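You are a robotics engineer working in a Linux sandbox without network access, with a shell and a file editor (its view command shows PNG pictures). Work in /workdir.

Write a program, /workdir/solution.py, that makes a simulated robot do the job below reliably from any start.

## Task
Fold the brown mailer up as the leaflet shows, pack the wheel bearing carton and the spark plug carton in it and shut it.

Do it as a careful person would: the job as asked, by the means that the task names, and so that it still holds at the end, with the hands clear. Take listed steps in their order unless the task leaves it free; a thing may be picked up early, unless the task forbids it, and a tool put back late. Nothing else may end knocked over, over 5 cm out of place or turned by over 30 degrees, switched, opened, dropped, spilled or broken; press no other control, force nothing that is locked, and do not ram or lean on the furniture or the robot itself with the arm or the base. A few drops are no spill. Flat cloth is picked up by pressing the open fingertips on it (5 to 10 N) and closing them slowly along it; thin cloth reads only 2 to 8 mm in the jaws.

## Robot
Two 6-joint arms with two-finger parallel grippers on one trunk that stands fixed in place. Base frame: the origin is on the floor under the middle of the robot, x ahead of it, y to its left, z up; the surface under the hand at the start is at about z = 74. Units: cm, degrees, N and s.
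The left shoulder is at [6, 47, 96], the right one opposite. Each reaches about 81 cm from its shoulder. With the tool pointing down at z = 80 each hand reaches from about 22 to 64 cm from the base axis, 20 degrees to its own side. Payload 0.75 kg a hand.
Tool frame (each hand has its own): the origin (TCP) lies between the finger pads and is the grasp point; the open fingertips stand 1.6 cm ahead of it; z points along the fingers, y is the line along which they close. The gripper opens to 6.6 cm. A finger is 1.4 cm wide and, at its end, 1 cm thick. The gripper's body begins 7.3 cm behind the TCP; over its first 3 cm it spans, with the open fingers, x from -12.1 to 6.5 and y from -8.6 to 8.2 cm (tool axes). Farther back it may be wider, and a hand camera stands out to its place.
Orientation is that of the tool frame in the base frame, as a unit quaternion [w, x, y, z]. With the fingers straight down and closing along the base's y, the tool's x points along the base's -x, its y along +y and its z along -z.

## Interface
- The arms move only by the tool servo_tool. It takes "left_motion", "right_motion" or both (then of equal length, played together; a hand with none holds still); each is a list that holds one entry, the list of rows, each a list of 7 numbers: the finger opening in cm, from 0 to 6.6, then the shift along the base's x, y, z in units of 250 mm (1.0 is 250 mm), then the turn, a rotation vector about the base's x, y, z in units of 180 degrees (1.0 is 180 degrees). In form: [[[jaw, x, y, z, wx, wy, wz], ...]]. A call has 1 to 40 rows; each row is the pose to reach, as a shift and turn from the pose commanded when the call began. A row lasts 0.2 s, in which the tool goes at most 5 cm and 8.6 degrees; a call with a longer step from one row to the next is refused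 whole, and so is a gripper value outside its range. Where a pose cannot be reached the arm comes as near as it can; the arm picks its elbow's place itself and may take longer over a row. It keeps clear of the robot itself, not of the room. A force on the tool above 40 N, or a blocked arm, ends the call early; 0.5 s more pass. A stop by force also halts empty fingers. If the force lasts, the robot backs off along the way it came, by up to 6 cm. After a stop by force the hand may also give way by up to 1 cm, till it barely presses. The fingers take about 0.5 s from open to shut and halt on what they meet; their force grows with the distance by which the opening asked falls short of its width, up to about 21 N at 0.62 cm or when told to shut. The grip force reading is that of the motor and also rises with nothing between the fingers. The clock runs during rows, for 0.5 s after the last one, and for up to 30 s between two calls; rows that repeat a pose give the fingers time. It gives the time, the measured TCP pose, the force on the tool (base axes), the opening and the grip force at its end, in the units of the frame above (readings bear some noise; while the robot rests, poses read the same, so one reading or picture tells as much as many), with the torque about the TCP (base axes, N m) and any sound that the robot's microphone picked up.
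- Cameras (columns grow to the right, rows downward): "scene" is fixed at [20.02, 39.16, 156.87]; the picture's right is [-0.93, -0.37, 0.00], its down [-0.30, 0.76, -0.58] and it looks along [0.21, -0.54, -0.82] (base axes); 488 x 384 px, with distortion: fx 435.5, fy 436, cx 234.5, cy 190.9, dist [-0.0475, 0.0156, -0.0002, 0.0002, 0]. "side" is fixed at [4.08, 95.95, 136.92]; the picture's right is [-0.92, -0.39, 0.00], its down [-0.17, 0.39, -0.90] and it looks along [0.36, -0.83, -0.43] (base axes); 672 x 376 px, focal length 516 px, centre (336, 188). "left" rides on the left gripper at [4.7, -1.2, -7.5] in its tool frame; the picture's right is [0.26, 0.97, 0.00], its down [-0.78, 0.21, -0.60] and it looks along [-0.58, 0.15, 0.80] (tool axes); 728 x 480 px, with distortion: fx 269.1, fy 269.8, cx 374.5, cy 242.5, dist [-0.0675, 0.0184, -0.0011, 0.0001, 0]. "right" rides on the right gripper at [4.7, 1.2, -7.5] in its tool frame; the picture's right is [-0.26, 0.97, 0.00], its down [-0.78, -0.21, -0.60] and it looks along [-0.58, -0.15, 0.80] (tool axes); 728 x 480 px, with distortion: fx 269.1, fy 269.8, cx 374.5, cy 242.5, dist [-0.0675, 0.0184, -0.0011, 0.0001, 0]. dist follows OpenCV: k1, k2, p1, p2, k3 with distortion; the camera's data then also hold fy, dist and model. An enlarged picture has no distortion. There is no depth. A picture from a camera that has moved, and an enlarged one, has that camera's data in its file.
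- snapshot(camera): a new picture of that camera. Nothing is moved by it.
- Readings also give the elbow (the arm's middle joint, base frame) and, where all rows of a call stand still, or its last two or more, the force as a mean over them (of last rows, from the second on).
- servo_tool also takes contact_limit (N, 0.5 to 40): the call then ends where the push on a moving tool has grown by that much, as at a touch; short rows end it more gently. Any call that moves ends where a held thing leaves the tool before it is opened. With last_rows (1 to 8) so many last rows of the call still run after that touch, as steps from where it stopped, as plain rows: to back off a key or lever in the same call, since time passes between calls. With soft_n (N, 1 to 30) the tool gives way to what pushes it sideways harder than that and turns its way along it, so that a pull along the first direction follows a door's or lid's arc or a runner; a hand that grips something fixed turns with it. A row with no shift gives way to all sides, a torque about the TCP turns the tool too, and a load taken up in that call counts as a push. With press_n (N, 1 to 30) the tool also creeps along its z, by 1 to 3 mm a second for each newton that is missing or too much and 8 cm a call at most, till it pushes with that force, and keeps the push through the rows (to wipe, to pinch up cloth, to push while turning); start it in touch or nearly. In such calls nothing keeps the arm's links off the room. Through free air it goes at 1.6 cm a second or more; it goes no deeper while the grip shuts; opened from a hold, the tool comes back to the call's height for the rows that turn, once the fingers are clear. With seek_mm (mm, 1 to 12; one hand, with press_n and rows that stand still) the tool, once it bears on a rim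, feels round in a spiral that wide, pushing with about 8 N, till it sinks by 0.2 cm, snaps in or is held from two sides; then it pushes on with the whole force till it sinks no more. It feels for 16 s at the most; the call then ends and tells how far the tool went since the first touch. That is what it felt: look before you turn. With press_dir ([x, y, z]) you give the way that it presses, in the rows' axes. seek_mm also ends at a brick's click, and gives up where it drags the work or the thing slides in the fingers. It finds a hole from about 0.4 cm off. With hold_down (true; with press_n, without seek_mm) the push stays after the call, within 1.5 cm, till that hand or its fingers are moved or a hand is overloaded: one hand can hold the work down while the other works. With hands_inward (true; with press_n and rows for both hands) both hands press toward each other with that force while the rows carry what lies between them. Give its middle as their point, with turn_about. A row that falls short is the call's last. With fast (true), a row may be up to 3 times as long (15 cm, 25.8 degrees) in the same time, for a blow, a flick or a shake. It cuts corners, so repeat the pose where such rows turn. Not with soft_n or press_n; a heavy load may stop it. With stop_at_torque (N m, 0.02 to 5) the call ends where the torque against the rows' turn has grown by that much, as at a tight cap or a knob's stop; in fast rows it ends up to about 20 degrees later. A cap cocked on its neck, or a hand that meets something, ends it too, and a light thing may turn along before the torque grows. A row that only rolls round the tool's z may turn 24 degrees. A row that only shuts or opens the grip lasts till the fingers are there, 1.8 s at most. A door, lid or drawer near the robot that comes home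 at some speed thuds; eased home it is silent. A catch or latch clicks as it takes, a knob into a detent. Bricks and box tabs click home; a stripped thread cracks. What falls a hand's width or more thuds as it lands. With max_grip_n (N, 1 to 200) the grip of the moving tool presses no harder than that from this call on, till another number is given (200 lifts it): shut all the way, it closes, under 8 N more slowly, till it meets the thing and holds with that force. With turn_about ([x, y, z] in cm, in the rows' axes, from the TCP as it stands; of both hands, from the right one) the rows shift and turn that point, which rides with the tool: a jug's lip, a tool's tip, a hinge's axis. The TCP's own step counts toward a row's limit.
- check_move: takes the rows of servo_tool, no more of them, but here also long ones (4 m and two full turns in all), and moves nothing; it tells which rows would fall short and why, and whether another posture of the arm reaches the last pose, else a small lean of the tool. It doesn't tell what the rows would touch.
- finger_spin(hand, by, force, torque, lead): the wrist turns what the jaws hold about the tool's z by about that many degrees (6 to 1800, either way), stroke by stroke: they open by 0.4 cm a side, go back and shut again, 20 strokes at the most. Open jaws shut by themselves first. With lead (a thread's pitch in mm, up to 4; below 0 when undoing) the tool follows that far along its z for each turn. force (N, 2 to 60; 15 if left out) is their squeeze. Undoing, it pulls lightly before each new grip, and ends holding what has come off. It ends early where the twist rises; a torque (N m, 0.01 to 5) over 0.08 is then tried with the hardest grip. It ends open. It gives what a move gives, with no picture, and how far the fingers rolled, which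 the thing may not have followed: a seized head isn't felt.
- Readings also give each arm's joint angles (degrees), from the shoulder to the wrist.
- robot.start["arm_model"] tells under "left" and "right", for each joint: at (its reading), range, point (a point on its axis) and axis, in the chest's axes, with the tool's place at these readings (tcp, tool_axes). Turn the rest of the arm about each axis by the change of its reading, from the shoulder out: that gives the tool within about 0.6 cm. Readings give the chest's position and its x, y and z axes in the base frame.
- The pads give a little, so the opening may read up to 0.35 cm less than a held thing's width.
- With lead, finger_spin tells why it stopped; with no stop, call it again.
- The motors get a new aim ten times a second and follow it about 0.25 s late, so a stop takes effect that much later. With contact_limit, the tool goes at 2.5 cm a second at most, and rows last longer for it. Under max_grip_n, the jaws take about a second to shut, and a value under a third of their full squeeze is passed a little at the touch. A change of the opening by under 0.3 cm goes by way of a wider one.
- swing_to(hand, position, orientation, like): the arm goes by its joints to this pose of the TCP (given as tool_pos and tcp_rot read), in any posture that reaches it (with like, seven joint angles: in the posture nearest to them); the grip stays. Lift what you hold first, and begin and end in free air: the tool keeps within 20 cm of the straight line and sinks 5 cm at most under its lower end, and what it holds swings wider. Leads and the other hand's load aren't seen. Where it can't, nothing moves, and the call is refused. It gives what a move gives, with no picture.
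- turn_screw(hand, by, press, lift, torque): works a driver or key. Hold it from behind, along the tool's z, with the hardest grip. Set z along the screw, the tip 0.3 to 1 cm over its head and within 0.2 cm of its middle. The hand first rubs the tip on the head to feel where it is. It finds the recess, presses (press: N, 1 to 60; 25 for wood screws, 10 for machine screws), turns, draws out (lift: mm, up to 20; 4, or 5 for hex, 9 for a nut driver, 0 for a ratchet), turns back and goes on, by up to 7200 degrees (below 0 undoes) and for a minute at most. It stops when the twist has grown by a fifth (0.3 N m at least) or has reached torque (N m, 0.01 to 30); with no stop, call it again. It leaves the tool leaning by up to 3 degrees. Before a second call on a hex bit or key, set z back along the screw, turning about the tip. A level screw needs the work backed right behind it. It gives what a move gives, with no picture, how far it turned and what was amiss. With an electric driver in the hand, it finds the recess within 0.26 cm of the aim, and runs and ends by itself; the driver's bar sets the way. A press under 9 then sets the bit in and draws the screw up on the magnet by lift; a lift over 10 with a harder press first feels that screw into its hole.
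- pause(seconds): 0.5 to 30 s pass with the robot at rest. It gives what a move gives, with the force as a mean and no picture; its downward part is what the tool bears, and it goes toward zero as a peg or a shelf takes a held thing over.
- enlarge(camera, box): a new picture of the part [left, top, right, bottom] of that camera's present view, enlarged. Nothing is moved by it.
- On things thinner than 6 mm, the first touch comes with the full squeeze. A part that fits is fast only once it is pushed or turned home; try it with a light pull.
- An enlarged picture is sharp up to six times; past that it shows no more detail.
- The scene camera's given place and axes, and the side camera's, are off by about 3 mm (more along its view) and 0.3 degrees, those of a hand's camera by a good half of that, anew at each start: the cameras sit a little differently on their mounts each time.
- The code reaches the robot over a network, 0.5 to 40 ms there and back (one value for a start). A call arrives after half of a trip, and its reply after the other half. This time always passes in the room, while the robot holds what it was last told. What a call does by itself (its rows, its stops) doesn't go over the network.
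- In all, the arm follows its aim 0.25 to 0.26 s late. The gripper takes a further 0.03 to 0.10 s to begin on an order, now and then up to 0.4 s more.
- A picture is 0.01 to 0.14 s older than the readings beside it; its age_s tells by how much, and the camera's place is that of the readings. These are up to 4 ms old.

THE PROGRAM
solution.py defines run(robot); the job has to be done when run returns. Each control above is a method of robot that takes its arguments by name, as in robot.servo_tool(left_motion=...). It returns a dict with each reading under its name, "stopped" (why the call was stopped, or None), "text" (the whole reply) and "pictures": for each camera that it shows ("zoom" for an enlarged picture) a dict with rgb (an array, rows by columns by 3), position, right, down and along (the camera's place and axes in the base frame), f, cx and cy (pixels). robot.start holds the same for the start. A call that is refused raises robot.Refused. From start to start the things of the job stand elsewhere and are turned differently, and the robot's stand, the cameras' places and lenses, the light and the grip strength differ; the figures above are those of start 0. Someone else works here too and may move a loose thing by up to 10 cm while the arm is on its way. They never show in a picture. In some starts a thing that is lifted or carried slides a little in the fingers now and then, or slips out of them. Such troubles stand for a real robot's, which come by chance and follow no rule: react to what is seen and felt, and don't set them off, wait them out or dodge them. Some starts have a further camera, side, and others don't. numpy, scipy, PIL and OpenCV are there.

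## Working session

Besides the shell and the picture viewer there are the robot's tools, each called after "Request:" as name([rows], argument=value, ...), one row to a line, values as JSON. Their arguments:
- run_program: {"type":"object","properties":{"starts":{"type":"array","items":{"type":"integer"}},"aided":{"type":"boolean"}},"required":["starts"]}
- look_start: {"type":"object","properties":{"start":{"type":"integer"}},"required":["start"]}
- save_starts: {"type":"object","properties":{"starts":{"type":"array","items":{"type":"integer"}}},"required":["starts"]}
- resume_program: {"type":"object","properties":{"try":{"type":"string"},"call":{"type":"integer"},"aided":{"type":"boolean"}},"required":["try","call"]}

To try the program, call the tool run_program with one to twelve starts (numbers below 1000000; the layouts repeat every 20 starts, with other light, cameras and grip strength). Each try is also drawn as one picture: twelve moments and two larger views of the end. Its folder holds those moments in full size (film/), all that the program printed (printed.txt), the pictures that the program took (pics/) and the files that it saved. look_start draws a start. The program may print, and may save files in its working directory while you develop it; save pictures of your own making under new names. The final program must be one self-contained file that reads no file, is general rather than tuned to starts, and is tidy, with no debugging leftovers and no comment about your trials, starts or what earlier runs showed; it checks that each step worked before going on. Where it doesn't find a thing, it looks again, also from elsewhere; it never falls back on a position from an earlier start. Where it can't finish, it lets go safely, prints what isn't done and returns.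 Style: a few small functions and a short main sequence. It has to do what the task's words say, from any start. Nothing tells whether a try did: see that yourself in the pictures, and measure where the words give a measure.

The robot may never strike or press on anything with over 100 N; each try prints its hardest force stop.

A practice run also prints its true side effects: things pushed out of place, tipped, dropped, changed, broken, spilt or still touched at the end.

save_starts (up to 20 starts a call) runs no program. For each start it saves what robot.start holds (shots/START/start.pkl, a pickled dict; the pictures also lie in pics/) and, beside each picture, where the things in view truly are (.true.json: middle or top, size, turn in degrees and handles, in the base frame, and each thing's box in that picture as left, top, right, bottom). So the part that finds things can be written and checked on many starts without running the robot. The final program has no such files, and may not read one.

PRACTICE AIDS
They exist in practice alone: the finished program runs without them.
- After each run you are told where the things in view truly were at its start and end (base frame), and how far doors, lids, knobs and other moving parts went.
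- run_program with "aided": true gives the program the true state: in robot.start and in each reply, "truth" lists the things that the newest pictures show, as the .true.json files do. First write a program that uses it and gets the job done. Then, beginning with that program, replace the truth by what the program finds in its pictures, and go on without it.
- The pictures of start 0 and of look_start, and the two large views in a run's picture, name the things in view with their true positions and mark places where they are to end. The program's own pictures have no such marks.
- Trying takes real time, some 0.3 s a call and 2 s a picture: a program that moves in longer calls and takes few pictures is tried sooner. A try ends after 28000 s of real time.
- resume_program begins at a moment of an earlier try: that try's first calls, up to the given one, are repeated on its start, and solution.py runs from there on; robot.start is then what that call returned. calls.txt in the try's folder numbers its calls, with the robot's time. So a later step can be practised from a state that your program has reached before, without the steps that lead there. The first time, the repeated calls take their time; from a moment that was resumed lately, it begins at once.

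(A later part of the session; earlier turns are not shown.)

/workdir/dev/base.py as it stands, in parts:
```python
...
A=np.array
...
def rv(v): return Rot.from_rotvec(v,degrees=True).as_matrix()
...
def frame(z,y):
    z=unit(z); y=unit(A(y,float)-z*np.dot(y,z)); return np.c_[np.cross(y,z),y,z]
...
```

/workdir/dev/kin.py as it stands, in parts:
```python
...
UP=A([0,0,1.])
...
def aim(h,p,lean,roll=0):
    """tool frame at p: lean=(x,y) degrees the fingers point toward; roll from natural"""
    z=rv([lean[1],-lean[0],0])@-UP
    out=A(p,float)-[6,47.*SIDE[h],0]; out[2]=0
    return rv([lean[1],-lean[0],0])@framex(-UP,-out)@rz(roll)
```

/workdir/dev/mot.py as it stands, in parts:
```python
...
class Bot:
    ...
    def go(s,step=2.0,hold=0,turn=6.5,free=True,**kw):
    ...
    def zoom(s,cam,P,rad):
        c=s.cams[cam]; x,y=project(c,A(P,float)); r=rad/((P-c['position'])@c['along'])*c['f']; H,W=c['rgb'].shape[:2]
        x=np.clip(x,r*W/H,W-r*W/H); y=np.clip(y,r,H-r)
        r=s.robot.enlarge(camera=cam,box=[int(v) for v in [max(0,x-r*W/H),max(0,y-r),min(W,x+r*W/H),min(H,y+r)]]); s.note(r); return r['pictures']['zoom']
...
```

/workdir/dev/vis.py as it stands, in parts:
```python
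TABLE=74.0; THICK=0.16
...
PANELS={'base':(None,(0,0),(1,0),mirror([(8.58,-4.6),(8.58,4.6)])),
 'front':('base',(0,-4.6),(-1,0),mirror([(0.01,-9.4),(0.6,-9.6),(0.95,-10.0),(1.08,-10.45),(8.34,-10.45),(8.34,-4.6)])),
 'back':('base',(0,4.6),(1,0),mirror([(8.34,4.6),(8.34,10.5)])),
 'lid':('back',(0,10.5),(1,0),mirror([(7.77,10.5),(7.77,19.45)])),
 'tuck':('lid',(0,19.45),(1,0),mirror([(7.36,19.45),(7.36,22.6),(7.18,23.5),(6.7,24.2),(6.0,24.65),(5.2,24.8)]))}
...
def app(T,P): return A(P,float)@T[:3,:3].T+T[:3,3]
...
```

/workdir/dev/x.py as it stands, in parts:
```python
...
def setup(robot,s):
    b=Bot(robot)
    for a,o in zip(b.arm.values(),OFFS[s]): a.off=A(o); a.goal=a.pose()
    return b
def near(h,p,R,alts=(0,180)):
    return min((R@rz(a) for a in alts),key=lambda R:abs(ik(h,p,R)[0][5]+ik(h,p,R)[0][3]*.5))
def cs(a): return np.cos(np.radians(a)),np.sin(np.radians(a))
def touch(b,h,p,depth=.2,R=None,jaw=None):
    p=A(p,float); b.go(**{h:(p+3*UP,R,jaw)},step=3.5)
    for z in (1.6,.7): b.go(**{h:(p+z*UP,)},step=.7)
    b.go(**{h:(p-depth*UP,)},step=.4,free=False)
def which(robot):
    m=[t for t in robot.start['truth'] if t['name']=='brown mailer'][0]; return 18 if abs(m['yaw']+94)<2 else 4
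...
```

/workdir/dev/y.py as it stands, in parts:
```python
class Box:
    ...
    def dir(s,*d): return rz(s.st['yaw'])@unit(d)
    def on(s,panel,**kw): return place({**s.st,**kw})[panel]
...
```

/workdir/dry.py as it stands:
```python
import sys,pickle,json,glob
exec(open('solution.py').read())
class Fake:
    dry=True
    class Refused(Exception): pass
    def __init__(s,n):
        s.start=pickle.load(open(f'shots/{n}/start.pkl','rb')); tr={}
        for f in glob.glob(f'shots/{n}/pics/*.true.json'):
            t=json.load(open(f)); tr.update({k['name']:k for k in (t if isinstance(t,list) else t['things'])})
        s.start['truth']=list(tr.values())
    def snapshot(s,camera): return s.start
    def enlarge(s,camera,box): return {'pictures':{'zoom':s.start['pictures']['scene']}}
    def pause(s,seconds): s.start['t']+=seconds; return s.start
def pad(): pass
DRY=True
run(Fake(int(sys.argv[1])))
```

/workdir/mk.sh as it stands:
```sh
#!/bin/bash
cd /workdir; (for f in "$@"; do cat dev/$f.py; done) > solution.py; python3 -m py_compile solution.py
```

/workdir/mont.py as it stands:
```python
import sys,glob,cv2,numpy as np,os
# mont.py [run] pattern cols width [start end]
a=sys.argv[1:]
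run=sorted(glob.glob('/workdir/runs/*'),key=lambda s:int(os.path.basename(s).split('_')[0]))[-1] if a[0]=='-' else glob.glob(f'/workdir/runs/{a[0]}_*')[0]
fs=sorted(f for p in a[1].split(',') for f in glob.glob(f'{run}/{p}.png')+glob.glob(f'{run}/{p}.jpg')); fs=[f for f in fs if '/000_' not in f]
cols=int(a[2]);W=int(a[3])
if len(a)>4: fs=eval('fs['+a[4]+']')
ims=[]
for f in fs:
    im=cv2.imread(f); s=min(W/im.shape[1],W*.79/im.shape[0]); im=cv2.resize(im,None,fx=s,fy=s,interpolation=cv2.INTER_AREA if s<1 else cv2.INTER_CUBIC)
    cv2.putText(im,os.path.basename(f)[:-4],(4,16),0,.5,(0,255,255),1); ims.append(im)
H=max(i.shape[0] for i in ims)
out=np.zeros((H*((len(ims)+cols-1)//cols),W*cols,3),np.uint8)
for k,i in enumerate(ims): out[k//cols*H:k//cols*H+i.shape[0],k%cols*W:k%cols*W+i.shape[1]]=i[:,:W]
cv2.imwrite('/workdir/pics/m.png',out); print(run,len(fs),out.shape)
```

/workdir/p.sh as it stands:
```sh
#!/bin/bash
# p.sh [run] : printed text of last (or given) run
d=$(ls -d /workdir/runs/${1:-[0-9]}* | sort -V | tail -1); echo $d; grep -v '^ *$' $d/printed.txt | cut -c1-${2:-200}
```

```bash
cd /workdir && ./p.sh '021_start18' 250; ./p.sh '021_start4'; python3 mont.py 021_start18 'pics/*' 3 520
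```

```text
/workdir/runs/021_start18
 t7    {'x': 33.4, 'y': -0.8, 'yaw': -94.1}
hooked t18    {'x': 33.9, 'y': -1.0, 'yaw': -92.7, 'topL': -0.6, 'innerL': 0.7}
let go t20    {'x': 33.9, 'y': -1.0, 'yaw': -92.7, 'topL': -0.6, 'innerL': 0.7}
hooked t30    {'x': 34.2, 'y': -1.1, 'yaw': -92.1, 'topL': -0.7, 'innerL': 0.8}
let go t32    {'x': 34.2, 'y': -1.1, 'yaw': -92.0, 'topL': -0.7, 'innerL': 0.8}
hooked t42    {'x': 34.5, 'y': -1.1, 'yaw': -90.9, 'topL': -0.7, 'innerL': 0.8}
let go t43    {'x': 34.5, 'y': -1.1, 'yaw': -90.9, 'topL': -0.7, 'innerL': 0.8}
hooked t53    {'x': 34.7, 'y': -1.2, 'yaw': -90.4, 'topL': -0.7, 'innerL': 0.8}
let go t55    {'x': 34.7, 'y': -1.2, 'yaw': -90.3, 'topL': -0.7, 'innerL': 0.8}
 t55    {'x': 34.7, 'y': -1.2, 'yaw': -90.3, 'topL': -0.7, 'innerL': 0.8}
   !! {'rtable': -7.9, 'rJ2': -0.2}
REACH right [ 10.25  70.18  80.7  102.56  86.17 118.74] 49.72322798508196
STOP stopped in row 28 (right hand): the force on the tool passed its limit at 47 N (the readings are from after the stop); the commanded pose is now the measured one []
   !! {'rtable': -7.9, 'rJ2': -0.8}
REACH right [ 14.43  68.15  79.08 106.39  83.81 120.41] 50.206423016412806
REACH right [ 15.07  69.25  78.36 106.8   83.41 120.45] 50.41946655562998
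REACH right [ 15.72  70.36  77.58 107.2   83.01 120.53] 50.647006408477004
REACH right [ 16.37  71.5   76.74 107.61  82.6  120.64] 50.88886390084869
STOP stopped in row 5 (right hand): the force on the tool passed its limit at 40 N (the readings are from after the stop); the commanded pose is now the measured one []
   !! {'rtable': -7.9, 'rJ2': -0.8}
REACH right [ 15.31  69.49  77.99 107.19  83.   120.46] 50.52650075231254
REACH right [ 16.37  71.5   76.74 107.61  82.6  120.64] 50.88886390084869
STOP stopped in row 4 (right hand): the force on the tool passed its limit at 40 N (the readings are from after the stop); the commanded pose is now the measured one []
pinch t64 |l [36.5 14.9 74.2] e[ 0.22 -0.37  0.55] d[ 0.2 -0.3  1. ] F[-2.  2.  0.] j0.0 |r [ 54.3 -15.6  82.6] e[-0. -0. -0.] d[ 3.5 -4.5  9. ] F[12.  4. -3.] j0.2
 t64    {'x': 34.7, 'y': -1.2, 'yaw': -90.4}
   !! {'rtable': -7.1, 'rJ2': 0.0}
REACH right [ 16.39  69.82  78.25 107.63  82.53 115.8 ] 50.450219263068504
REACH right [ 16.44  68.1   79.89 107.67  82.48 110.86] 49.96394221517597
STOP stopped in row 4 (right hand): the force on the tool passed its limit at 41 N (the readings are from after the stop); the commanded pose is now the measured one []
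90 t66 |l [36.5 14.9 74.2] e[ 0.23 -0.37  0.56] d[ 0.3 -0.4  1.1] F[-3.  3.  0.] j0.0 |r [ 54.5 -15.   82.7] e[-0. -0. -0.] d[14.9 -4.7 -3.3] F[ 4.  2. -1.] j0.2
 t66    {'x': 34.7, 'y': -1.2, 'yaw': -90.4}
   !! {'rtable': 0.1}
143 t72 |l [36.5 14.8 74.2] e[ 0.24 -0.39  0.57] d[ 0.2 -0.4  1.1] F[-0.  0. -0.] j0.0 |r [ 31.  -11.5  80.9] e[ 0.17 -0.17  0.19] d[ 0.  -0.3 -0. ] F[6. 3. 5.] j0.2
 t72    {'x': 34.7, 'y': -1.2, 'yaw': -90.3}
back t100    {'x': 34.7, 'y': -1.2, 'yaw': -90.3}
free t102    {'x': 34.7, 'y': -1.2, 'yaw': -90.3}
/workdir/runs/021_start4
 t3    {'x': 40.0, 'y': 5.6, 'yaw': 174.7}
closed .5 t9    {'x': 40.0, 'y': 5.6, 'yaw': 174.7}
   moved [-2.7  0.1  0. ] F [-6. -8.  7.] [11. 12. -4.] t11    {'x': 38.3, 'y': 5.7, 'yaw': 173.0}
closed 1.0 t17    {'x': 38.5, 'y': 6.1, 'yaw': 172.8}
   moved [2.5 0.3 0. ] F [-5. -6. 15.] [-14. -12.  10.] t19    {'x': 40.7, 'y': 6.4, 'yaw': 174.0}
open .5 t25    {'x': 41.0, 'y': 6.5, 'yaw': 173.9}
   moved [-2.7  0.1  0.1] F [-2. -1. 11.] [11. 14. -5.] t27    {'x': 39.5, 'y': 6.5, 'yaw': 171.9}
open 1.0 across t36    {'x': 39.5, 'y': 6.7, 'yaw': 172.0}
   moved [0.3 2.6 0. ] F [ -8. -11.  14.] [ -9. -16.  11.] t37    {'x': 39.9, 'y': 9.2, 'yaw': 171.8}
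open 1.0 turn t46    {'x': 40.0, 'y': 9.3, 'yaw': 171.4}
   moved [-0.2  0.5  0. ] F [-10. -13.  15.] [-9. -7. 13.] t48    {'x': 40.2, 'y': 9.8, 'yaw': 173.0}
half .7 t54    {'x': 40.3, 'y': 9.8, 'yaw': 173.0}
   moved [-0.1 -2.7  0. ] F [ 1.  2. 10.] [11. 15. -3.] t56    {'x': 40.3, 'y': 8.1, 'yaw': 173.1}
 t57    {'x': 40.3, 'y': 8.1, 'yaw': 173.3}Traceback (most recent call last):
  File "/workdir/mont.py", line 4, in <module>
    run=sorted(glob.glob('/workdir/runs/*'),key=lambda s:int(os.path.basename(s).split('_')[0]))[-1] if a[0]=='-' else glob.glob(f'/workdir/runs/{a[0]}_*')[0]
                                                                                                                       ~~~~~~~~~~~~~~~~~~~~~~~~~~~~~~~~~~~~^^^
IndexError: list index out of range
```

```bash
cd /workdir && sed -i "s|glob.glob(f'/workdir/runs/{a\[0\]}_\*')\[0\]|glob.glob(f'/workdir/runs/{a[0]}*')[0]|" mont.py && python3 mont.py 021_start18 'film/*' 4 400
```

```text
/workdir/runs/021_start18 12 (750, 1600, 3)
```

View /workdir/runs/021_start18/film.png

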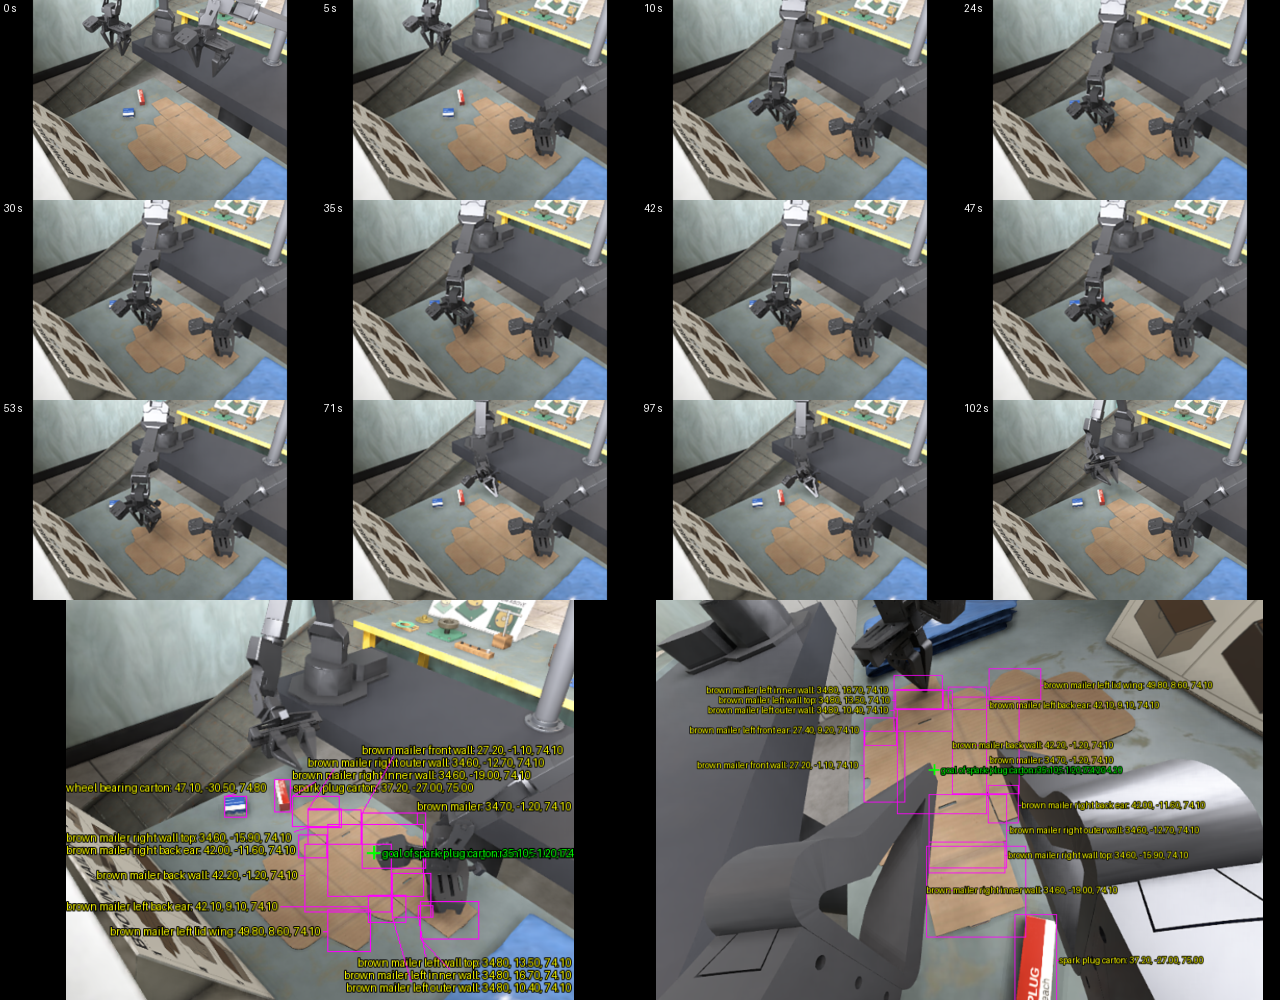

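```bash
cd /workdir && cat > dev/e11.py <<'E'
def run(robot):
    s=which(robot); b=setup(robot,s); m=Box(b); h='right'; a=b.arm[h]
    def look(tag,z=False):
        if z: b.zoom('scene',m.at(*edge,0),9)
        m.look(tag+' j%.2f g%.1f'%(a.opening,a.grip),False)
    for name,edge,hold in ((('wingR',(12.82,15.8),(-10,15.5)),('innerR',(20.62,2.3),(-11,2))) if s==18 else (('tuck',(0,24.8),(2,-7)),)):
        b.go(left=(b.arm['left'].goal[0]+3*UP,))
        p=m.at(*hold,.16); touch(b,'left',p,.6,aim('left',p,(0,0)),0); look(name,True)
        _,at,ax,_=PANELS[name]
        for var in ('ramp','grip2','local','ramp','grip2','local','ramp0','grip4'):
            T=m.on(name); out=m.dir(-ax[1],ax[0],0); L=(A(edge)-at)@[-ax[1],ax[0]]; O=app(T,[*edge,0])-L*out; O[2]=TABLE
            def pose(r,z,tilt,j):
                c,s=cs(tilt); R=near(h,O,frame(-s*out-c*UP,out)); y=c*out-s*UP
                return O+r*out+z*UP-y*j/2,R,j
            tilt=1.3 if var=='local' else 2 if var=='ramp0' else 3
            p,R,_=pose(L+.4,0,tilt,6.6); touch(b,h,p,.4 if var=='local' else .1,R,6.6)
            if var[:4]=='ramp':
                j=5.6; k=1 if var=='ramp' else .6
                b.go(right=[pose(L-.1,-.1,tilt,j),pose(L-.1,-.1,tilt,j)]+[pose(L-.1-r*k,z,tilt,j) for r,z in ((.15,-.05),(.3,0.03),(.45,.13),(.6,.25),(.75,.45),(.9,.7),(1.1,1.0),(1.3,1.3))],step=.9,free=False)
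            if var[:4]=='grip':
                b.go(right=(None,None,0),hold=8,max_grip_n=int(var[4]),free=False); look('  shut')
                b.go(right=(p+1.3*UP,),step=.3,free=False)
            if var=='local':
                P=p-.4*UP; I=P-out*3.3; ax3=np.cross(out,UP)
                b.go(right=[(P,R,5.4)]*2+[(I+rv(ax3*t)@(P-I)-out*t*.02,rv(ax3*t)@R,5.4-.3*(t//4)) for t in (2,4,6,8,10,12)],step=.9,free=False)
            look(var)
            b.go(right=(None,None,6.6),max_grip_n=200); b.go(right=(a.goal[0]+2*UP,))
            touch(b,h,O+(L-1)*out+.16*UP,.2,None,0); b.go(right=(a.goal[0]+2*UP,)); look('   flat')
    pad()
E
./mk.sh base kin vis col mot x y e11 && python3 dry.py 18 | grep '!!' | head -3;  python3 dry.py 4 | grep '!!' | head -3
```

```text
   !! {'lD': 0.1}
```

Request:
run_program(starts=[18,4], aided=true)

```text
start 18: the program ran to its end; ended at 302 s after 210 calls; force stops 0; side effects: mailer left side is still touched; picture: runs/022_start18/film.png
truly, at the start (base frame, cm): brown mailer middle [33.3, -0.6, 74.1], turned -94.0 degrees; wheel bearing carton middle [47.2, -22.3, 74.8], turned 144.0 degrees; brown mailer inside top [33.7, -0.6, 74.2], turned -94.0 degrees; spark plug carton middle [37.2, -27.0, 75.0], turned 60.0 degrees; brown mailer back wall middle [40.8, -1.1, 74.1], turned to -0.0 degrees (shut 90.0, open 0.0); brown mailer left outer wall middle [34.0, 10.9, 74.1], turned to -0.0 degrees (shut 90.0, open 0.0); brown mailer left back ear middle [41.3, 9.2, 74.1], turned to 0.0 degrees (shut 90.0, open 0.0); brown mailer right inner wall middle [32.1, -18.4, 74.1], turned to -0.0 degrees (shut 90.0, open 0.0); brown mailer front wall middle [25.8, -0.1, 74.1], turned to 0.0 degrees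 (shut 90.0, open 0.0); brown mailer left wall top middle [34.2, 14.1, 74.1], turned to -0.0 degrees (shut 90.0, open 0.0); brown mailer left front ear middle [26.6, 10.2, 74.1], turned to -0.0 degrees (shut 90.0, open 0.0); brown mailer right wall top middle [32.3, -15.3, 74.1], turned to -0.0 degrees (shut 90.0, open 0.0); brown mailer right lid wing middle [47.6, -11.5, 74.1], turned to 0.0 degrees (shut 90.0, open 0.0); brown mailer left inner wall middle [34.4, 17.2, 74.1], turned to -0.0 degrees (shut 90.0, open 0.0); brown mailer lid middle [48.2, -1.6, 74.1], turned to -0.0 degrees (shut 90.0, open 0.0); brown mailer right back ear middle [39.9, -11.4, 74.1], turned to 0.0 degrees (shut 90.0, open 0.0)
truly, at the end (base frame, cm): brown mailer middle [34.6, 0.1, 74.1], turned -91.0 degrees; wheel bearing carton middle [47.2, -22.3, 74.8], turned 144.0 degrees; brown mailer inside top [35.0, 0.1, 74.2], turned -91.0 degrees; spark plug carton middle [37.2, -27.0, 75.0], turned 60.0 degrees; brown mailer left outer wall middle [34.8, 11.7, 74.1], turned to 0.0 degrees (shut 90.0, open 0.0); brown mailer right inner wall middle [34.3, -17.7, 74.1], turned to 0.0 degrees (shut 90.0, open 0.0); brown mailer left back ear middle [42.1, 10.3, 74.1], turned to 0.2 degrees (shut 90.0, open 0.0); brown mailer left wall top middle [34.8, 14.9, 74.1], turned to 1.3 degrees (shut 90.0, open 0.0); brown mailer right wall top middle [34.4, -14.6, 74.1], turned to -0.0 degrees (shut 90.0, open 0.0); brown mailer left inner wall middle [34.9, 18.0, 74.2], turned to 0.0 degrees (shut 90.0, open 0.0); brown mailer right outer wall middle [34.4, -11.4, 74.1], turned to -0.0 degrees (shut 90.0, open 0.0); brown mailer left front ear middle [27.4, 10.6, 74.1], turned to 0.2 degrees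 (shut 90.0, open 0.0); brown mailer back wall middle [42.2, 0.0, 74.1], turned to 0.0 degrees (shut 90.0, open 0.0); brown mailer right back ear middle [41.8, -10.3, 74.1], turned to 0.3 degrees (shut 90.0, open 0.0); brown mailer left lid wing middle [49.8, 9.8, 74.1], turned to 0.1 degrees (shut 90.0, open 0.0); brown mailer front wall middle [27.1, 0.2, 74.1], turned to 0.1 degrees (shut 90.0, open 0.0)
truly, parts that move: brown mailer back wall turns from 90 (shut) to 0 (open) degrees: -0 at the start, -0.3 to -0 on the way, 0 at the end; brown mailer left outer wall turns from 90 (shut) to 0 (open) degrees: -0 at the start, -0 to 0.1 on the way, 0 at the end; brown mailer left back ear turns from 90 (shut) to 0 (open) degrees: 0 at the start, 0 to 0.2 on the way, 0.2 at the end; brown mailer right inner wall turns from 90 (shut) to 0 (open) degrees: -0 at the start, -0 to 6.6 on the way, 0 at the end; brown mailer front wall turns from 90 (shut) to 0 (open) degrees: 0 at the start, 0 to 0.1 on the way, 0.1 at the end; brown mailer left wall top turns from 90 (shut) to 0 (open) degrees: -0 at the start, -0 to 1.3 on the way, 1.3 at the end; brown mailer left front ear turns from 90 (shut) to 0 (open) degrees: -0 at the start, -0 to 0.2 on the way, 0.2 at the end; brown mailer right wall top turns from 90 (shut) to 0 (open) degrees: -0 at the start, -0.2 to 5.4 on the way, -0 at the end
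k': 0.8}
   flat j0.00 g25.7 t302    {'x': 34.6, 'y': 0.1, 'yaw': -90.9, 'topL': 1.3, 'tuck': 0.8}

start 4: the program ran to its end; ended at 147 s after 105 calls; force stops 0; side effects: mailer front is still touched; picture: runs/022_start4/film.png
truly, at the start (base frame, cm): brown mailer middle [40.0, 5.6, 74.1], turned 175.0 degrees; wheel bearing carton middle [29.5, -22.6, 74.8], turned -13.0 degrees; brown mailer inside top [39.9, 5.2, 74.2], turned 175.0 degrees; spark plug carton middle [45.3, -25.4, 75.0], turned -125.0 degrees; brown mailer right front ear middle [30.4, 13.9, 74.1], turned to -0.0 degrees (shut 90.0, open 0.0); brown mailer right outer wall middle [28.5, 6.7, 74.1], turned to -0.0 degrees (shut 90.0, open 0.0); brown mailer front wall middle [40.7, 13.1, 74.1], turned to 0.0 degrees (shut 90.0, open 0.0); brown mailer right wall top middle [25.3, 7.0, 74.1], turned to -0.0 degrees (shut 90.0, open 0.0); brown mailer right inner wall middle [22.2, 7.3, 74.1], turned to -0.0 degrees (shut 90.0, open 0.0); brown mailer right back ear middle [29.0, -0.8, 74.1], turned to 0.0 degrees (shut 90.0, open 0.0); brown mailer back wall middle [39.3, -1.9, 74.1], turned to -0.0 degrees (shut 90.0, open 0.0); brown mailer left front ear middle [50.9, 12.0, 74.1], turned to -0.0 degrees (shut 90.0, open 0.0); brown mailer left outer wall middle [51.5, 4.6, 74.1], turned to -0.0 degrees (shut 90.0, open 0.0); brown mailer tuck flap middle [37.9, -16.4, 74.1], turned to -0.0 degrees (shut 90.0, open 0.0); brown mailer right lid wing middle [28.7, -8.4, 74.1], turned to 0.0 degrees (shut 90.0, open 0.0); brown mailer left back ear middle [49.6, -2.7, 74.1], turned to 0.0 degrees (shut 90.0, open 0.0)
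truly, at the end (base frame, cm): brown mailer middle [41.1, 6.4, 74.1], turned 177.0 degrees; wheel bearing carton middle [29.5, -22.6, 74.8], turned -13.0 degrees; brown mailer inside top [41.0, 6.0, 74.2], turned 177.0 degrees; spark plug carton middle [45.3, -25.4, 75.0], turned -125.0 degrees; brown mailer front wall middle [41.5, 13.9, 74.1], turned to 0.0 degrees (shut 90.0, open 0.0); brown mailer tuck flap middle [39.9, -15.6, 74.1], turned to -0.0 degrees (shut 90.0, open 0.0); brown mailer right front ear middle [31.2, 14.4, 74.1], turned to 1.2 degrees (shut 90.0, open 0.0); brown mailer lid middle [40.3, -8.5, 74.1], turned to 0.0 degrees (shut 90.0, open 0.0); brown mailer right outer wall middle [29.5, 7.1, 74.1], turned to 0.1 degrees (shut 90.0, open 0.0); brown mailer left front ear middle [51.8, 13.2, 74.1], turned to 0.4 degrees (shut 90.0, open 0.0); brown mailer right lid wing middle [30.3, -8.0, 74.1], turned to 0.4 degrees (shut 90.0, open 0.0); brown mailer left lid wing middle [50.2, -9.1, 74.1], turned to 0.3 degrees (shut 90.0, open 0.0); brown mailer right wall top middle [26.4, 7.2, 74.1], turned to -0.1 degrees (shut 90.0, open 0.0); brown mailer back wall middle [40.7, -1.1, 74.1], turned to -0.1 degrees (shut 90.0, open 0.0); brown mailer left outer wall middle [52.6, 5.8, 74.1], turned to 0.1 degrees (shut 90.0, open 0.0); brown mailer right back ear middle [30.4, -0.4, 74.1], turned to 0.1 degrees (shut 90.0, open 0.0)
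truly, parts that move: brown mailer right front ear turns from 90 (shut) to 0 (open) degrees: -0 at the start, -0 to 1.2 on the way, 1.2 at the end; brown mailer right outer wall turns from 90 (shut) to 0 (open) degrees: -0 at the start, -0 to 0.3 on the way, 0.1 at the end; brown mailer front wall turns from 90 (shut) to 0 (open) degrees: 0 at the start, 0 to 0.1 on the way, 0 at the end; brown mailer right wall top turns from 90 (shut) to 0 (open) degrees: -0 at the start, -0.1 to -0 on the way, -0.1 at the end; brown mailer right inner wall turns from 90 (shut) to 0 (open) degrees: -0 at the start, -0 to -0 on the way, -0 at the end; brown mailer right back ear turns from 90 (shut) to 0 (open) degrees: 0 at the start, 0 to 0.1 on the way, 0.1 at the end; brown mailer back wall turns from 90 (shut) to 0 (open) degrees: -0 at the start, -0.3 to 0.8 on the way, -0.1 at the end; brown mailer left front ear turns from 90 (shut) to 0 (open) degrees: -0 at the start, -0 to 0.4 on the way, 0.4 at the end
176.9, 'fearR': 1.2}
   flat j0.03 g22.7 t147    {'x': 41.1, 'y': 6.4, 'yaw': 176.9, 'fearR': 1.2}
```

```bash
cd /workdir && ./p.sh '022_start18' 150; ./p.sh '022_start4' 150
```

```text
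/workdir/runs/022_start18
   !! {'lD': 0.1}
REACH left [ 56.16  49.18  11.21  -0.05 120.38  56.14] 60.62623691522368
wingR j6.59 g0.1 t8    {'x': 33.4, 'y': -0.7, 'yaw': -93.9}
ramp j5.61 g0.0 t17    {'x': 33.4, 'y': -0.7, 'yaw': -94.0, 'wingR': 1.3}
   flat j0.00 g23.0 t25    {'x': 33.4, 'y': -0.8, 'yaw': -94.0}
  shut j4.66 g1.6 t37    {'x': 33.5, 'y': -0.8, 'yaw': -93.8}
grip2 j2.70 g0.0 t39    {'x': 33.5, 'y': -0.8, 'yaw': -93.8}
   flat j0.00 g22.9 t46    {'x': 33.5, 'y': -0.8, 'yaw': -93.7}
local j4.47 g0.0 t54    {'x': 33.5, 'y': -0.8, 'yaw': -93.7, 'wingR': 0.6}
   flat j0.01 g23.3 t62    {'x': 33.7, 'y': -0.7, 'yaw': -93.0}
ramp j5.58 g0.1 t70    {'x': 33.7, 'y': -0.7, 'yaw': -93.0}
   flat j0.01 g26.1 t77    {'x': 33.7, 'y': -0.7, 'yaw': -93.0}
  shut j4.23 g2.3 t90    {'x': 33.8, 'y': -0.8, 'yaw': -92.9}
grip2 j2.74 g0.1 t92    {'x': 33.8, 'y': -0.8, 'yaw': -92.9, 'wingR': 1.3}
   flat j0.00 g23.3 t100    {'x': 33.8, 'y': -0.8, 'yaw': -93.0}
local j4.48 g0.1 t108    {'x': 33.8, 'y': -0.8, 'yaw': -92.9, 'wingR': 0.7}
   flat j0.00 g25.7 t116    {'x': 33.9, 'y': -0.6, 'yaw': -92.5, 'tuck': 0.9}
ramp0 j5.60 g0.0 t124    {'x': 33.9, 'y': -0.6, 'yaw': -92.5, 'tuck': 0.9}
   flat j0.00 g25.7 t132    {'x': 33.9, 'y': -0.6, 'yaw': -92.5, 'tuck': 0.9}
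  shut j4.41 g2.6 t144    {'x': 33.9, 'y': -0.7, 'yaw': -92.5, 'tuck': 0.8}
grip4 j0.00 g0.0 t147    {'x': 33.9, 'y': -0.7, 'yaw': -92.5, 'wingR': 1.0, 'tuck': 0.8}
   flat j0.00 g25.6 t155    {'x': 33.9, 'y': -0.7, 'yaw': -92.5, 'tuck': 0.8}
innerR j0.00 g25.7 t161    {'x': 33.9, 'y': -0.7, 'yaw': -92.4, 'tuck': 0.8}
ramp j5.74 g5.4 t170    {'x': 34.1, 'y': -0.7, 'yaw': -92.3, 'innerR': 6.5, 'topL': 1.3, 'topR': 5.4, 'tuck': 0.8}
   flat j0.00 g25.5 t177    {'x': 34.1, 'y': -0.7, 'yaw': -92.3, 'topL': 1.3, 'tuck': 0.8}
  shut j5.77 g1.7 t189    {'x': 34.2, 'y': -0.8, 'yaw': -92.3, 'topL': 1.3, 'tuck': 0.8}
grip2 j4.21 g0.0 t191    {'x': 34.2, 'y': -0.8, 'yaw': -92.3, 'topL': 1.3, 'tuck': 0.8}
   flat j0.00 g25.9 t198    {'x': 34.2, 'y': -0.8, 'yaw': -92.3, 'topL': 1.3, 'tuck': 0.8}
local j4.38 g0.0 t206    {'x': 34.3, 'y': -0.7, 'yaw': -92.2, 'innerR': 0.6, 'topL': 1.2, 'tuck': 0.8}
   flat j0.01 g23.0 t214    {'x': 34.4, 'y': -0.2, 'yaw': -91.9, 'topL': 1.2, 'tuck': 0.8}
ramp j5.79 g5.3 t221    {'x': 34.5, 'y': -0.1, 'yaw': -91.6, 'innerR': 6.1, 'topL': 1.2, 'topR': 4.9, 'tuck': 0.8}
   flat j0.01 g25.5 t228    {'x': 34.5, 'y': -0.1, 'yaw': -91.6, 'topL': 1.2, 'tuck': 0.8}
  shut j5.71 g1.6 t240    {'x': 34.5, 'y': -0.2, 'yaw': -91.6, 'topL': 1.2, 'tuck': 0.8}
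grip2 j3.49 g0.0 t243    {'x': 34.5, 'y': -0.2, 'yaw': -91.6, 'innerR': 1.2, 'topL': 1.2, 'topR': 1.2, 'outerR': 0.7, 'tuck': 0.8}
   flat j0.00 g26.2 t250    {'x': 34.5, 'y': -0.2, 'yaw': -91.6, 'topL': 1.2, 'tuck': 0.8}
local j4.44 g0.1 t258    {'x': 34.5, 'y': -0.1, 'yaw': -91.2, 'topL': 1.2, 'tuck': 0.8}
   flat j0.00 g24.1 t265    {'x': 34.6, 'y': 0.2, 'yaw': -91.2, 'topL': 1.3, 'tuck': 0.8}
ramp0 j5.60 g0.1 t273    {'x': 34.6, 'y': 0.2, 'yaw': -91.0, 'innerR': 1.1, 'topL': 1.3, 'topR': 1.1, 'tuck': 0.8}
   flat j0.01 g23.5 t281    {'x': 34.6, 'y': 0.2, 'yaw': -91.0, 'topL': 1.3, 'tuck': 0.8}
  shut j5.42 g3.5 t292    {'x': 34.6, 'y': 0.1, 'yaw': -91.1, 'topL': 1.3, 'tuck': 0.8}
grip4 j2.86 g0.0 t295    {'x': 34.6, 'y': 0.1, 'yaw': -91.1, 'topL': 1.3, 'tuck': 0.8}
   flat j0.00 g25.7 t302    {'x': 34.6, 'y': 0.1, 'yaw': -90.9, 'topL': 1.3, 'tuck': 0.8}
/workdir/runs/022_start4
tuck j6.61 g0.1 t7    {'x': 40.1, 'y': 5.5, 'yaw': 174.6}
ramp j5.74 g3.7 t16    {'x': 40.4, 'y': 5.6, 'yaw': 174.7, 'back': 0.6, 'lid': 2.7}
   flat j0.01 g25.9 t24    {'x': 40.4, 'y': 5.6, 'yaw': 174.5}
  shut j5.41 g3.1 t36    {'x': 40.5, 'y': 5.7, 'yaw': 174.9}
grip2 j3.54 g0.0 t38    {'x': 40.5, 'y': 5.7, 'yaw': 174.8}
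   flat j0.00 g25.5 t45    {'x': 40.5, 'y': 5.6, 'yaw': 174.9}
local j4.48 g0.0 t53    {'x': 40.7, 'y': 5.7, 'yaw': 175.4, 'fearR': 0.7}
   flat j0.00 g24.4 t60    {'x': 40.8, 'y': 6.0, 'yaw': 175.7, 'fearR': 0.7}
ramp j5.73 g4.2 t68    {'x': 40.8, 'y': 6.0, 'yaw': 175.9, 'fearR': 0.7, 'lid': 2.8}
   flat j0.00 g24.9 t76    {'x': 40.8, 'y': 6.0, 'yaw': 175.9, 'fearR': 0.7}
  shut j5.58 g1.3 t88    {'x': 40.8, 'y': 6.0, 'yaw': 175.8, 'fearR': 0.7}
grip2 j3.79 g0.2 t90    {'x': 40.8, 'y': 6.0, 'yaw': 175.8, 'fearR': 0.7}
   flat j0.00 g23.4 t97    {'x': 40.8, 'y': 5.9, 'yaw': 175.8, 'fearR': 0.7}
local j4.80 g9.5 t105    {'x': 40.9, 'y': 6.0, 'yaw': 176.5, 'fearR': 1.1, 'tuck': 13.4}
   flat j0.00 g23.4 t112    {'x': 41.0, 'y': 6.4, 'yaw': 176.8, 'fearR': 1.2}
ramp0 j5.70 g3.0 t120    {'x': 41.1, 'y': 6.4, 'yaw': 176.8, 'fearR': 1.2, 'back': 0.8, 'tuck': 0.7, 'lid': 2.3}
   flat j0.01 g26.4 t127    {'x': 41.1, 'y': 6.4, 'yaw': 176.9, 'fearR': 1.2}
  shut j5.19 g3.1 t139    {'x': 41.1, 'y': 6.4, 'yaw': 176.9, 'fearR': 1.2}
grip4 j3.53 g0.1 t140    {'x': 41.1, 'y': 6.4, 'yaw': 176.9, 'fearR': 1.2}
   flat j0.03 g22.7 t147    {'x': 41.1, 'y': 6.4, 'yaw': 176.9, 'fearR': 1.2}
```

```bash
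cd /workdir && cat > dev/e12.py <<'E'
def run(robot):
    s=which(robot); b=setup(robot,s); m=Box(b); h='right'; a=b.arm[h]
    b.go(left=(p:=A([30,30,100.]),aim('left',p,(0,0)))); m.look()
    T18=(('wingR',(12.82,15.8),(1,0),.1,3),('wingR',(12.82,15.8),(1,0),.3,3),('wingR',(12.82,15.8),(1,0),.3,6),('innerR',(20.62,2.3),(1,0),.1,3),('innerR',(20.62,2.3),(1,0),.3,3),('front',(4,-10.45),(0,-1),.3,3))
    T4=(('tuck',(0,24.8),(0,1),.1,3),('tuck',(0,24.8),(0,1),.3,3),('wingR',(12.82,15.8),(1,0),.1,3),('wingR',(12.82,15.8),(1,0),.3,3),('wingR',(12.82,14.7),(1,0),.3,3),('wingR',(12.82,16.9),(1,0),.3,3))
    for name,edge,o,depth,tilt in T18 if s==18 else T4:
        out=m.dir(*o,0); E=m.at(*edge,0); c,sn=cs(tilt); R=near(h,E,frame(-sn*out-c*UP,out)); y=c*out-sn*UP
        p=E+.4*out-y*3.3; b.go(right=(p+3*UP,R,6.6),step=3.5); b.go(right=(p+1.2*UP,),step=.7); b.go(right=(p+.5*UP,),step=.7); f=a.force.copy()
        b.go(right=(p-depth*UP,),step=.4,free=False); print(name,edge,depth,tilt,'dF',(a.force-f).round(1),'z %.2f'%((a.pose()[0]+a.pose()[1][:,1]*3.3*np.sign(a.pose()[1][:,1]@out))[2]-74))
        b.go(right=(None,None,3.8),hold=3,free=False); m.look('',False); F=a.pose()[0]+a.opening/2*y
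        print('      finger in %.2f, edge moved %.2f'%((E-F)@out,(E-m.at(*edge,0))@out))
        b.go(right=(p+2*UP,R,6.6))
    pad()
E
./mk.sh base kin vis col mot x y e12 && python3 dry.py 18 | grep '!!' | head -3;  python3 dry.py 4 | grep '!!' | head -3
```

```text
   !! {'rplat': 0.9}
   !! {'rplat': 0.2}
   !! {'rplat': -0.5}
```

Request:
run_program(starts=[18,4], aided=true)

```text
start 18: the program ran to its end; ended at 51 s after 38 calls; force stops 0; side effects: none; picture: runs/023_start18/film.png
truly, at the start (base frame, cm): brown mailer middle [33.3, -0.6, 74.1], turned -94.0 degrees; wheel bearing carton middle [47.2, -22.3, 74.8], turned 144.0 degrees; brown mailer inside top [33.7, -0.6, 74.2], turned -94.0 degrees; spark plug carton middle [37.2, -27.0, 75.0], turned 60.0 degrees; brown mailer back wall middle [40.8, -1.1, 74.1], turned to -0.0 degrees (shut 90.0, open 0.0); brown mailer left outer wall middle [34.0, 10.9, 74.1], turned to -0.0 degrees (shut 90.0, open 0.0); brown mailer left back ear middle [41.3, 9.2, 74.1], turned to 0.0 degrees (shut 90.0, open 0.0); brown mailer right inner wall middle [32.1, -18.4, 74.1], turned to -0.0 degrees (shut 90.0, open 0.0); brown mailer front wall middle [25.8, -0.1, 74.1], turned to 0.0 degrees (shut 90.0, open 0.0); brown mailer left wall top middle [34.2, 14.1, 74.1], turned to -0.0 degrees (shut 90.0, open 0.0); brown mailer left front ear middle [26.6, 10.2, 74.1], turned to -0.0 degrees (shut 90.0, open 0.0); brown mailer right wall top middle [32.3, -15.3, 74.1], turned to -0.0 degrees (shut 90.0, open 0.0); brown mailer right lid wing middle [47.6, -11.5, 74.1], turned to 0.0 degrees (shut 90.0, open 0.0); brown mailer left inner wall middle [34.4, 17.2, 74.1], turned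 to -0.0 degrees (shut 90.0, open 0.0); brown mailer lid middle [48.2, -1.6, 74.1], turned to -0.0 degrees (shut 90.0, open 0.0); brown mailer right back ear middle [39.9, -11.4, 74.1], turned to 0.0 degrees (shut 90.0, open 0.0)
truly, at the end (base frame, cm): brown mailer middle [33.0, 2.5, 74.1], turned -91.0 degrees; wheel bearing carton middle [47.2, -22.3, 74.8], turned 144.0 degrees; brown mailer inside top [33.4, 2.5, 74.2], turned -91.0 degrees; spark plug carton middle [37.2, -27.0, 75.0], turned 60.0 degrees; brown mailer front wall middle [25.5, 2.6, 74.1], turned to 0.0 degrees (shut 90.0, open 0.0); brown mailer right front ear middle [25.5, -7.7, 74.1], turned to 0.0 degrees (shut 90.0, open 0.0); brown mailer right outer wall middle [32.9, -9.0, 74.1], turned to 0.0 degrees (shut 90.0, open 0.0); brown mailer right wall top middle [32.9, -12.2, 74.1], turned to -0.0 degrees (shut 90.0, open 0.0); brown mailer left front ear middle [25.7, 12.9, 74.1], turned to 0.0 degrees (shut 90.0, open 0.0); brown mailer back wall middle [40.6, 2.5, 74.1], turned to -0.0 degrees (shut 90.0, open 0.0); brown mailer right inner wall middle [32.8, -15.3, 74.1], turned to -0.0 degrees (shut 90.0, open 0.0); brown mailer right back ear middle [40.3, -7.9, 74.1], turned to 0.0 degrees (shut 90.0, open 0.0); brown mailer left outer wall middle [33.1, 14.1, 74.1], turned to -0.0 degrees (shut 90.0, open 0.0); brown mailer left wall top middle [33.1, 17.2, 74.1], turned to 0.0 degrees (shut 90.0, open 0.0); brown mailer left back ear middle [40.5, 12.8, 74.1], turned to 0.0 degrees (shut 90.0, open 0.0); brown mailer lid middle [48.0, 2.4, 74.1], turned to -0.0 degrees (shut 90.0, open 0.0)
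truly, parts that move: brown mailer back wall turns from 90 (shut) to 0 (open) degrees: -0 at the start, -0 to -0 on the way, -0 at the end; brown mailer left outer wall turns from 90 (shut) to 0 (open) degrees: -0 at the start, -0 to -0 on the way, -0 at the end; brown mailer left back ear turns from 90 (shut) to 0 (open) degrees: 0 at the start, 0 to 0 on the way, 0 at the end; brown mailer right inner wall turns from 90 (shut) to 0 (open) degrees: -0 at the start, -0 to -0 on the way, -0 at the end; brown mailer front wall turns from 90 (shut) to 0 (open) degrees: 0 at the start, 0 to 0 on the way, 0 at the end; brown mailer left wall top turns from 90 (shut) to 0 (open) degrees: -0 at the start, -0 to -0 on the way, 0 at the end; brown mailer left front ear turns from 90 (shut) to 0 (open) degrees: -0 at the start, -0 to -0 on the way, 0 at the end; brown mailer right wall top turns from 90 (shut) to 0 (open) degrees: -0 at the start, -0 to -0 on the way, -0 at the end
   {'x': 33.0, 'y': 2.5, 'yaw': -90.5}
      finger in 1.35, edge moved 0.00
   !! {'rplat': -0.1}

start 4: the program ran to its end; ended at 49 s after 38 calls; force stops 0; side effects: none; picture: runs/023_start4/film.png
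truly, at the start (base frame, cm): brown mailer middle [40.0, 5.6, 74.1], turned 175.0 degrees; wheel bearing carton middle [29.5, -22.6, 74.8], turned -13.0 degrees; brown mailer inside top [39.9, 5.2, 74.2], turned 175.0 degrees; spark plug carton middle [45.3, -25.4, 75.0], turned -125.0 degrees; brown mailer right front ear middle [30.4, 13.9, 74.1], turned to -0.0 degrees (shut 90.0, open 0.0); brown mailer right outer wall middle [28.5, 6.7, 74.1], turned to -0.0 degrees (shut 90.0, open 0.0); brown mailer front wall middle [40.7, 13.1, 74.1], turned to 0.0 degrees (shut 90.0, open 0.0); brown mailer right wall top middle [25.3, 7.0, 74.1], turned to -0.0 degrees (shut 90.0, open 0.0); brown mailer right inner wall middle [22.2, 7.3, 74.1], turned to -0.0 degrees (shut 90.0, open 0.0); brown mailer right back ear middle [29.0, -0.8, 74.1], turned to 0.0 degrees (shut 90.0, open 0.0); brown mailer back wall middle [39.3, -1.9, 74.1], turned to -0.0 degrees (shut 90.0, open 0.0); brown mailer left front ear middle [50.9, 12.0, 74.1], turned to -0.0 degrees (shut 90.0, open 0.0); brown mailer left outer wall middle [51.5, 4.6, 74.1], turned to -0.0 degrees (shut 90.0, open 0.0); brown mailer tuck flap middle [37.9, -16.4, 74.1], turned to -0.0 degrees (shut 90.0, open 0.0); brown mailer right lid wing middle [28.7, -8.4, 74.1], turned to 0.0 degrees (shut 90.0, open 0.0); brown mailer left back ear middle [49.6, -2.7, 74.1], turned to 0.0 degrees (shut 90.0, open 0.0)
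truly, at the end (base frame, cm): brown mailer middle [42.0, 8.0, 74.1], turned -180.0 degrees; wheel bearing carton middle [29.5, -22.6, 74.8], turned -13.0 degrees; brown mailer inside top [42.0, 7.6, 74.2], turned -180.0 degrees; spark plug carton middle [45.3, -25.4, 75.0], turned -125.0 degrees; brown mailer right lid wing middle [32.2, -7.1, 74.1], turned to 0.0 degrees (shut 90.0, open 0.0); brown mailer right back ear middle [31.7, 0.6, 74.1], turned to 0.0 degrees (shut 90.0, open 0.0); brown mailer lid middle [42.1, -7.0, 74.1], turned to -0.0 degrees (shut 90.0, open 0.0); brown mailer tuck flap middle [42.2, -14.1, 74.1], turned to 0.0 degrees (shut 90.0, open 0.0); brown mailer back wall middle [42.1, 0.5, 74.1], turned to -0.0 degrees (shut 90.0, open 0.0); brown mailer right outer wall middle [30.5, 7.9, 74.1], turned to -0.0 degrees (shut 90.0, open 0.0); brown mailer right wall top middle [27.3, 7.9, 74.1], turned to 0.0 degrees (shut 90.0, open 0.0); brown mailer right inner wall middle [24.2, 7.9, 74.1], turned to 0.0 degrees (shut 90.0, open 0.0); brown mailer left lid wing middle [52.0, -6.9, 74.1], turned to 0.0 degrees (shut 90.0, open 0.0); brown mailer left back ear middle [52.4, 0.7, 74.1], turned to 0.0 degrees (shut 90.0, open 0.0); brown mailer right front ear middle [31.6, 15.3, 74.1], turned to 0.0 degrees (shut 90.0, open 0.0); brown mailer front wall middle [42.0, 15.5, 74.1], turned to 0.0 degrees (shut 90.0, open 0.0)
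truly, parts that move: brown mailer right front ear turns from 90 (shut) to 0 (open) degrees: -0 at the start, -0 to -0 on the way, 0 at the end; brown mailer right outer wall turns from 90 (shut) to 0 (open) degrees: -0 at the start, -0 to -0 on the way, -0 at the end; brown mailer front wall turns from 90 (shut) to 0 (open) degrees: 0 at the start, 0 to 0 on the way, 0 at the end; brown mailer right wall top turns from 90 (shut) to 0 (open) degrees: -0 at the start, -0 to -0 on the way, 0 at the end; brown mailer right inner wall turns from 90 (shut) to 0 (open) degrees: -0 at the start, -0 to -0 on the way, 0 at the end; brown mailer right back ear turns from 90 (shut) to 0 (open) degrees: 0 at the start, 0 to 0 on the way, 0 at the end; brown mailer back wall turns from 90 (shut) to 0 (open) degrees: -0 at the start, -0 to -0 on the way, -0 at the end; brown mailer left front ear turns from 90 (shut) to 0 (open) degrees: -0 at the start, -0 to -0 on the way, -0 at the end
.   3.4] z 0.05
 t48    {'x': 42.0, 'y': 8.0, 'yaw': -179.6}
      finger in 0.58, edge moved 0.60
```

```bash
cd /workdir && ./p.sh '023_start18' 150; ./p.sh '023_start4' 150
```

```text
/workdir/runs/023_start18
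 t4    {'x': 33.3, 'y': -0.6, 'yaw': -93.7}
wingR (12.82, 15.8) 0.1 3 dF [5.7 4.3 3.5] z -0.13
 t11    {'x': 33.1, 'y': -0.1, 'yaw': -92.5}
      finger in 0.74, edge moved 0.87
wingR (12.82, 15.8) 0.3 3 dF [23.7 16.7  3.9] z -0.11
 t19    {'x': 32.9, 'y': 0.4, 'yaw': -91.3}
      finger in 0.90, edge moved 0.78
wingR (12.82, 15.8) 0.3 6 dF [16.1 12.7  7.8] z -0.06
 t26    {'x': 32.8, 'y': 0.7, 'yaw': -90.0}
      finger in 0.82, edge moved 0.64
innerR (20.62, 2.3) 0.1 3 dF [-0.6  1.1  2.3] z -0.04
 t33    {'x': 32.9, 'y': 1.8, 'yaw': -90.1}
      finger in 0.93, edge moved 1.08
innerR (20.62, 2.3) 0.3 3 dF [-5.5 -4.9 10.1] z -0.06
 t40    {'x': 33.0, 'y': 2.5, 'yaw': -90.5}
      finger in 0.63, edge moved 0.73
   !! {'rplat': 0.9}
   !! {'rplat': 0.2}
   !! {'rplat': -0.5}
   !! {'rplat': -1.1}
front (4, -10.45) 0.3 3 dF [3.9 4.7 0.2] z 0.25
   !! {'rplat': -1.1}
 t50    {'x': 33.0, 'y': 2.5, 'yaw': -90.5}
      finger in 1.35, edge moved 0.00
   !! {'rplat': -0.1}
/workdir/runs/023_start4
 t3    {'x': 40.0, 'y': 5.6, 'yaw': 174.7}
tuck (0, 24.8) 0.1 3 dF [ 2.6  3.  -0.1] z 0.04
 t10    {'x': 40.0, 'y': 6.5, 'yaw': 174.8}
      finger in 0.84, edge moved 0.93
tuck (0, 24.8) 0.3 3 dF [-6.2 -9.5  5.8] z 0.01
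 t17    {'x': 40.1, 'y': 7.2, 'yaw': 174.9}
      finger in 0.60, edge moved 0.66
wingR (12.82, 15.8) 0.1 3 dF [-4.2 -9.1  4.4] z 0.06
 t28    {'x': 40.7, 'y': 7.5, 'yaw': 176.2}
      finger in 0.79, edge moved 0.89
wingR (12.82, 15.8) 0.3 3 dF [-5.5 -9.3  6.7] z 0.05
 t34    {'x': 41.2, 'y': 7.8, 'yaw': 177.8}
      finger in 0.96, edge moved 0.99
wingR (12.82, 14.7) 0.3 3 dF [-0.9 -0.3  4.6] z 0.06
 t41    {'x': 41.7, 'y': 7.9, 'yaw': 179.3}
      finger in 0.84, edge moved 0.89
wingR (12.82, 16.9) 0.3 3 dF [-0.1  1.   3.4] z 0.05
 t48    {'x': 42.0, 'y': 8.0, 'yaw': -179.6}
      finger in 0.58, edge moved 0.60
```

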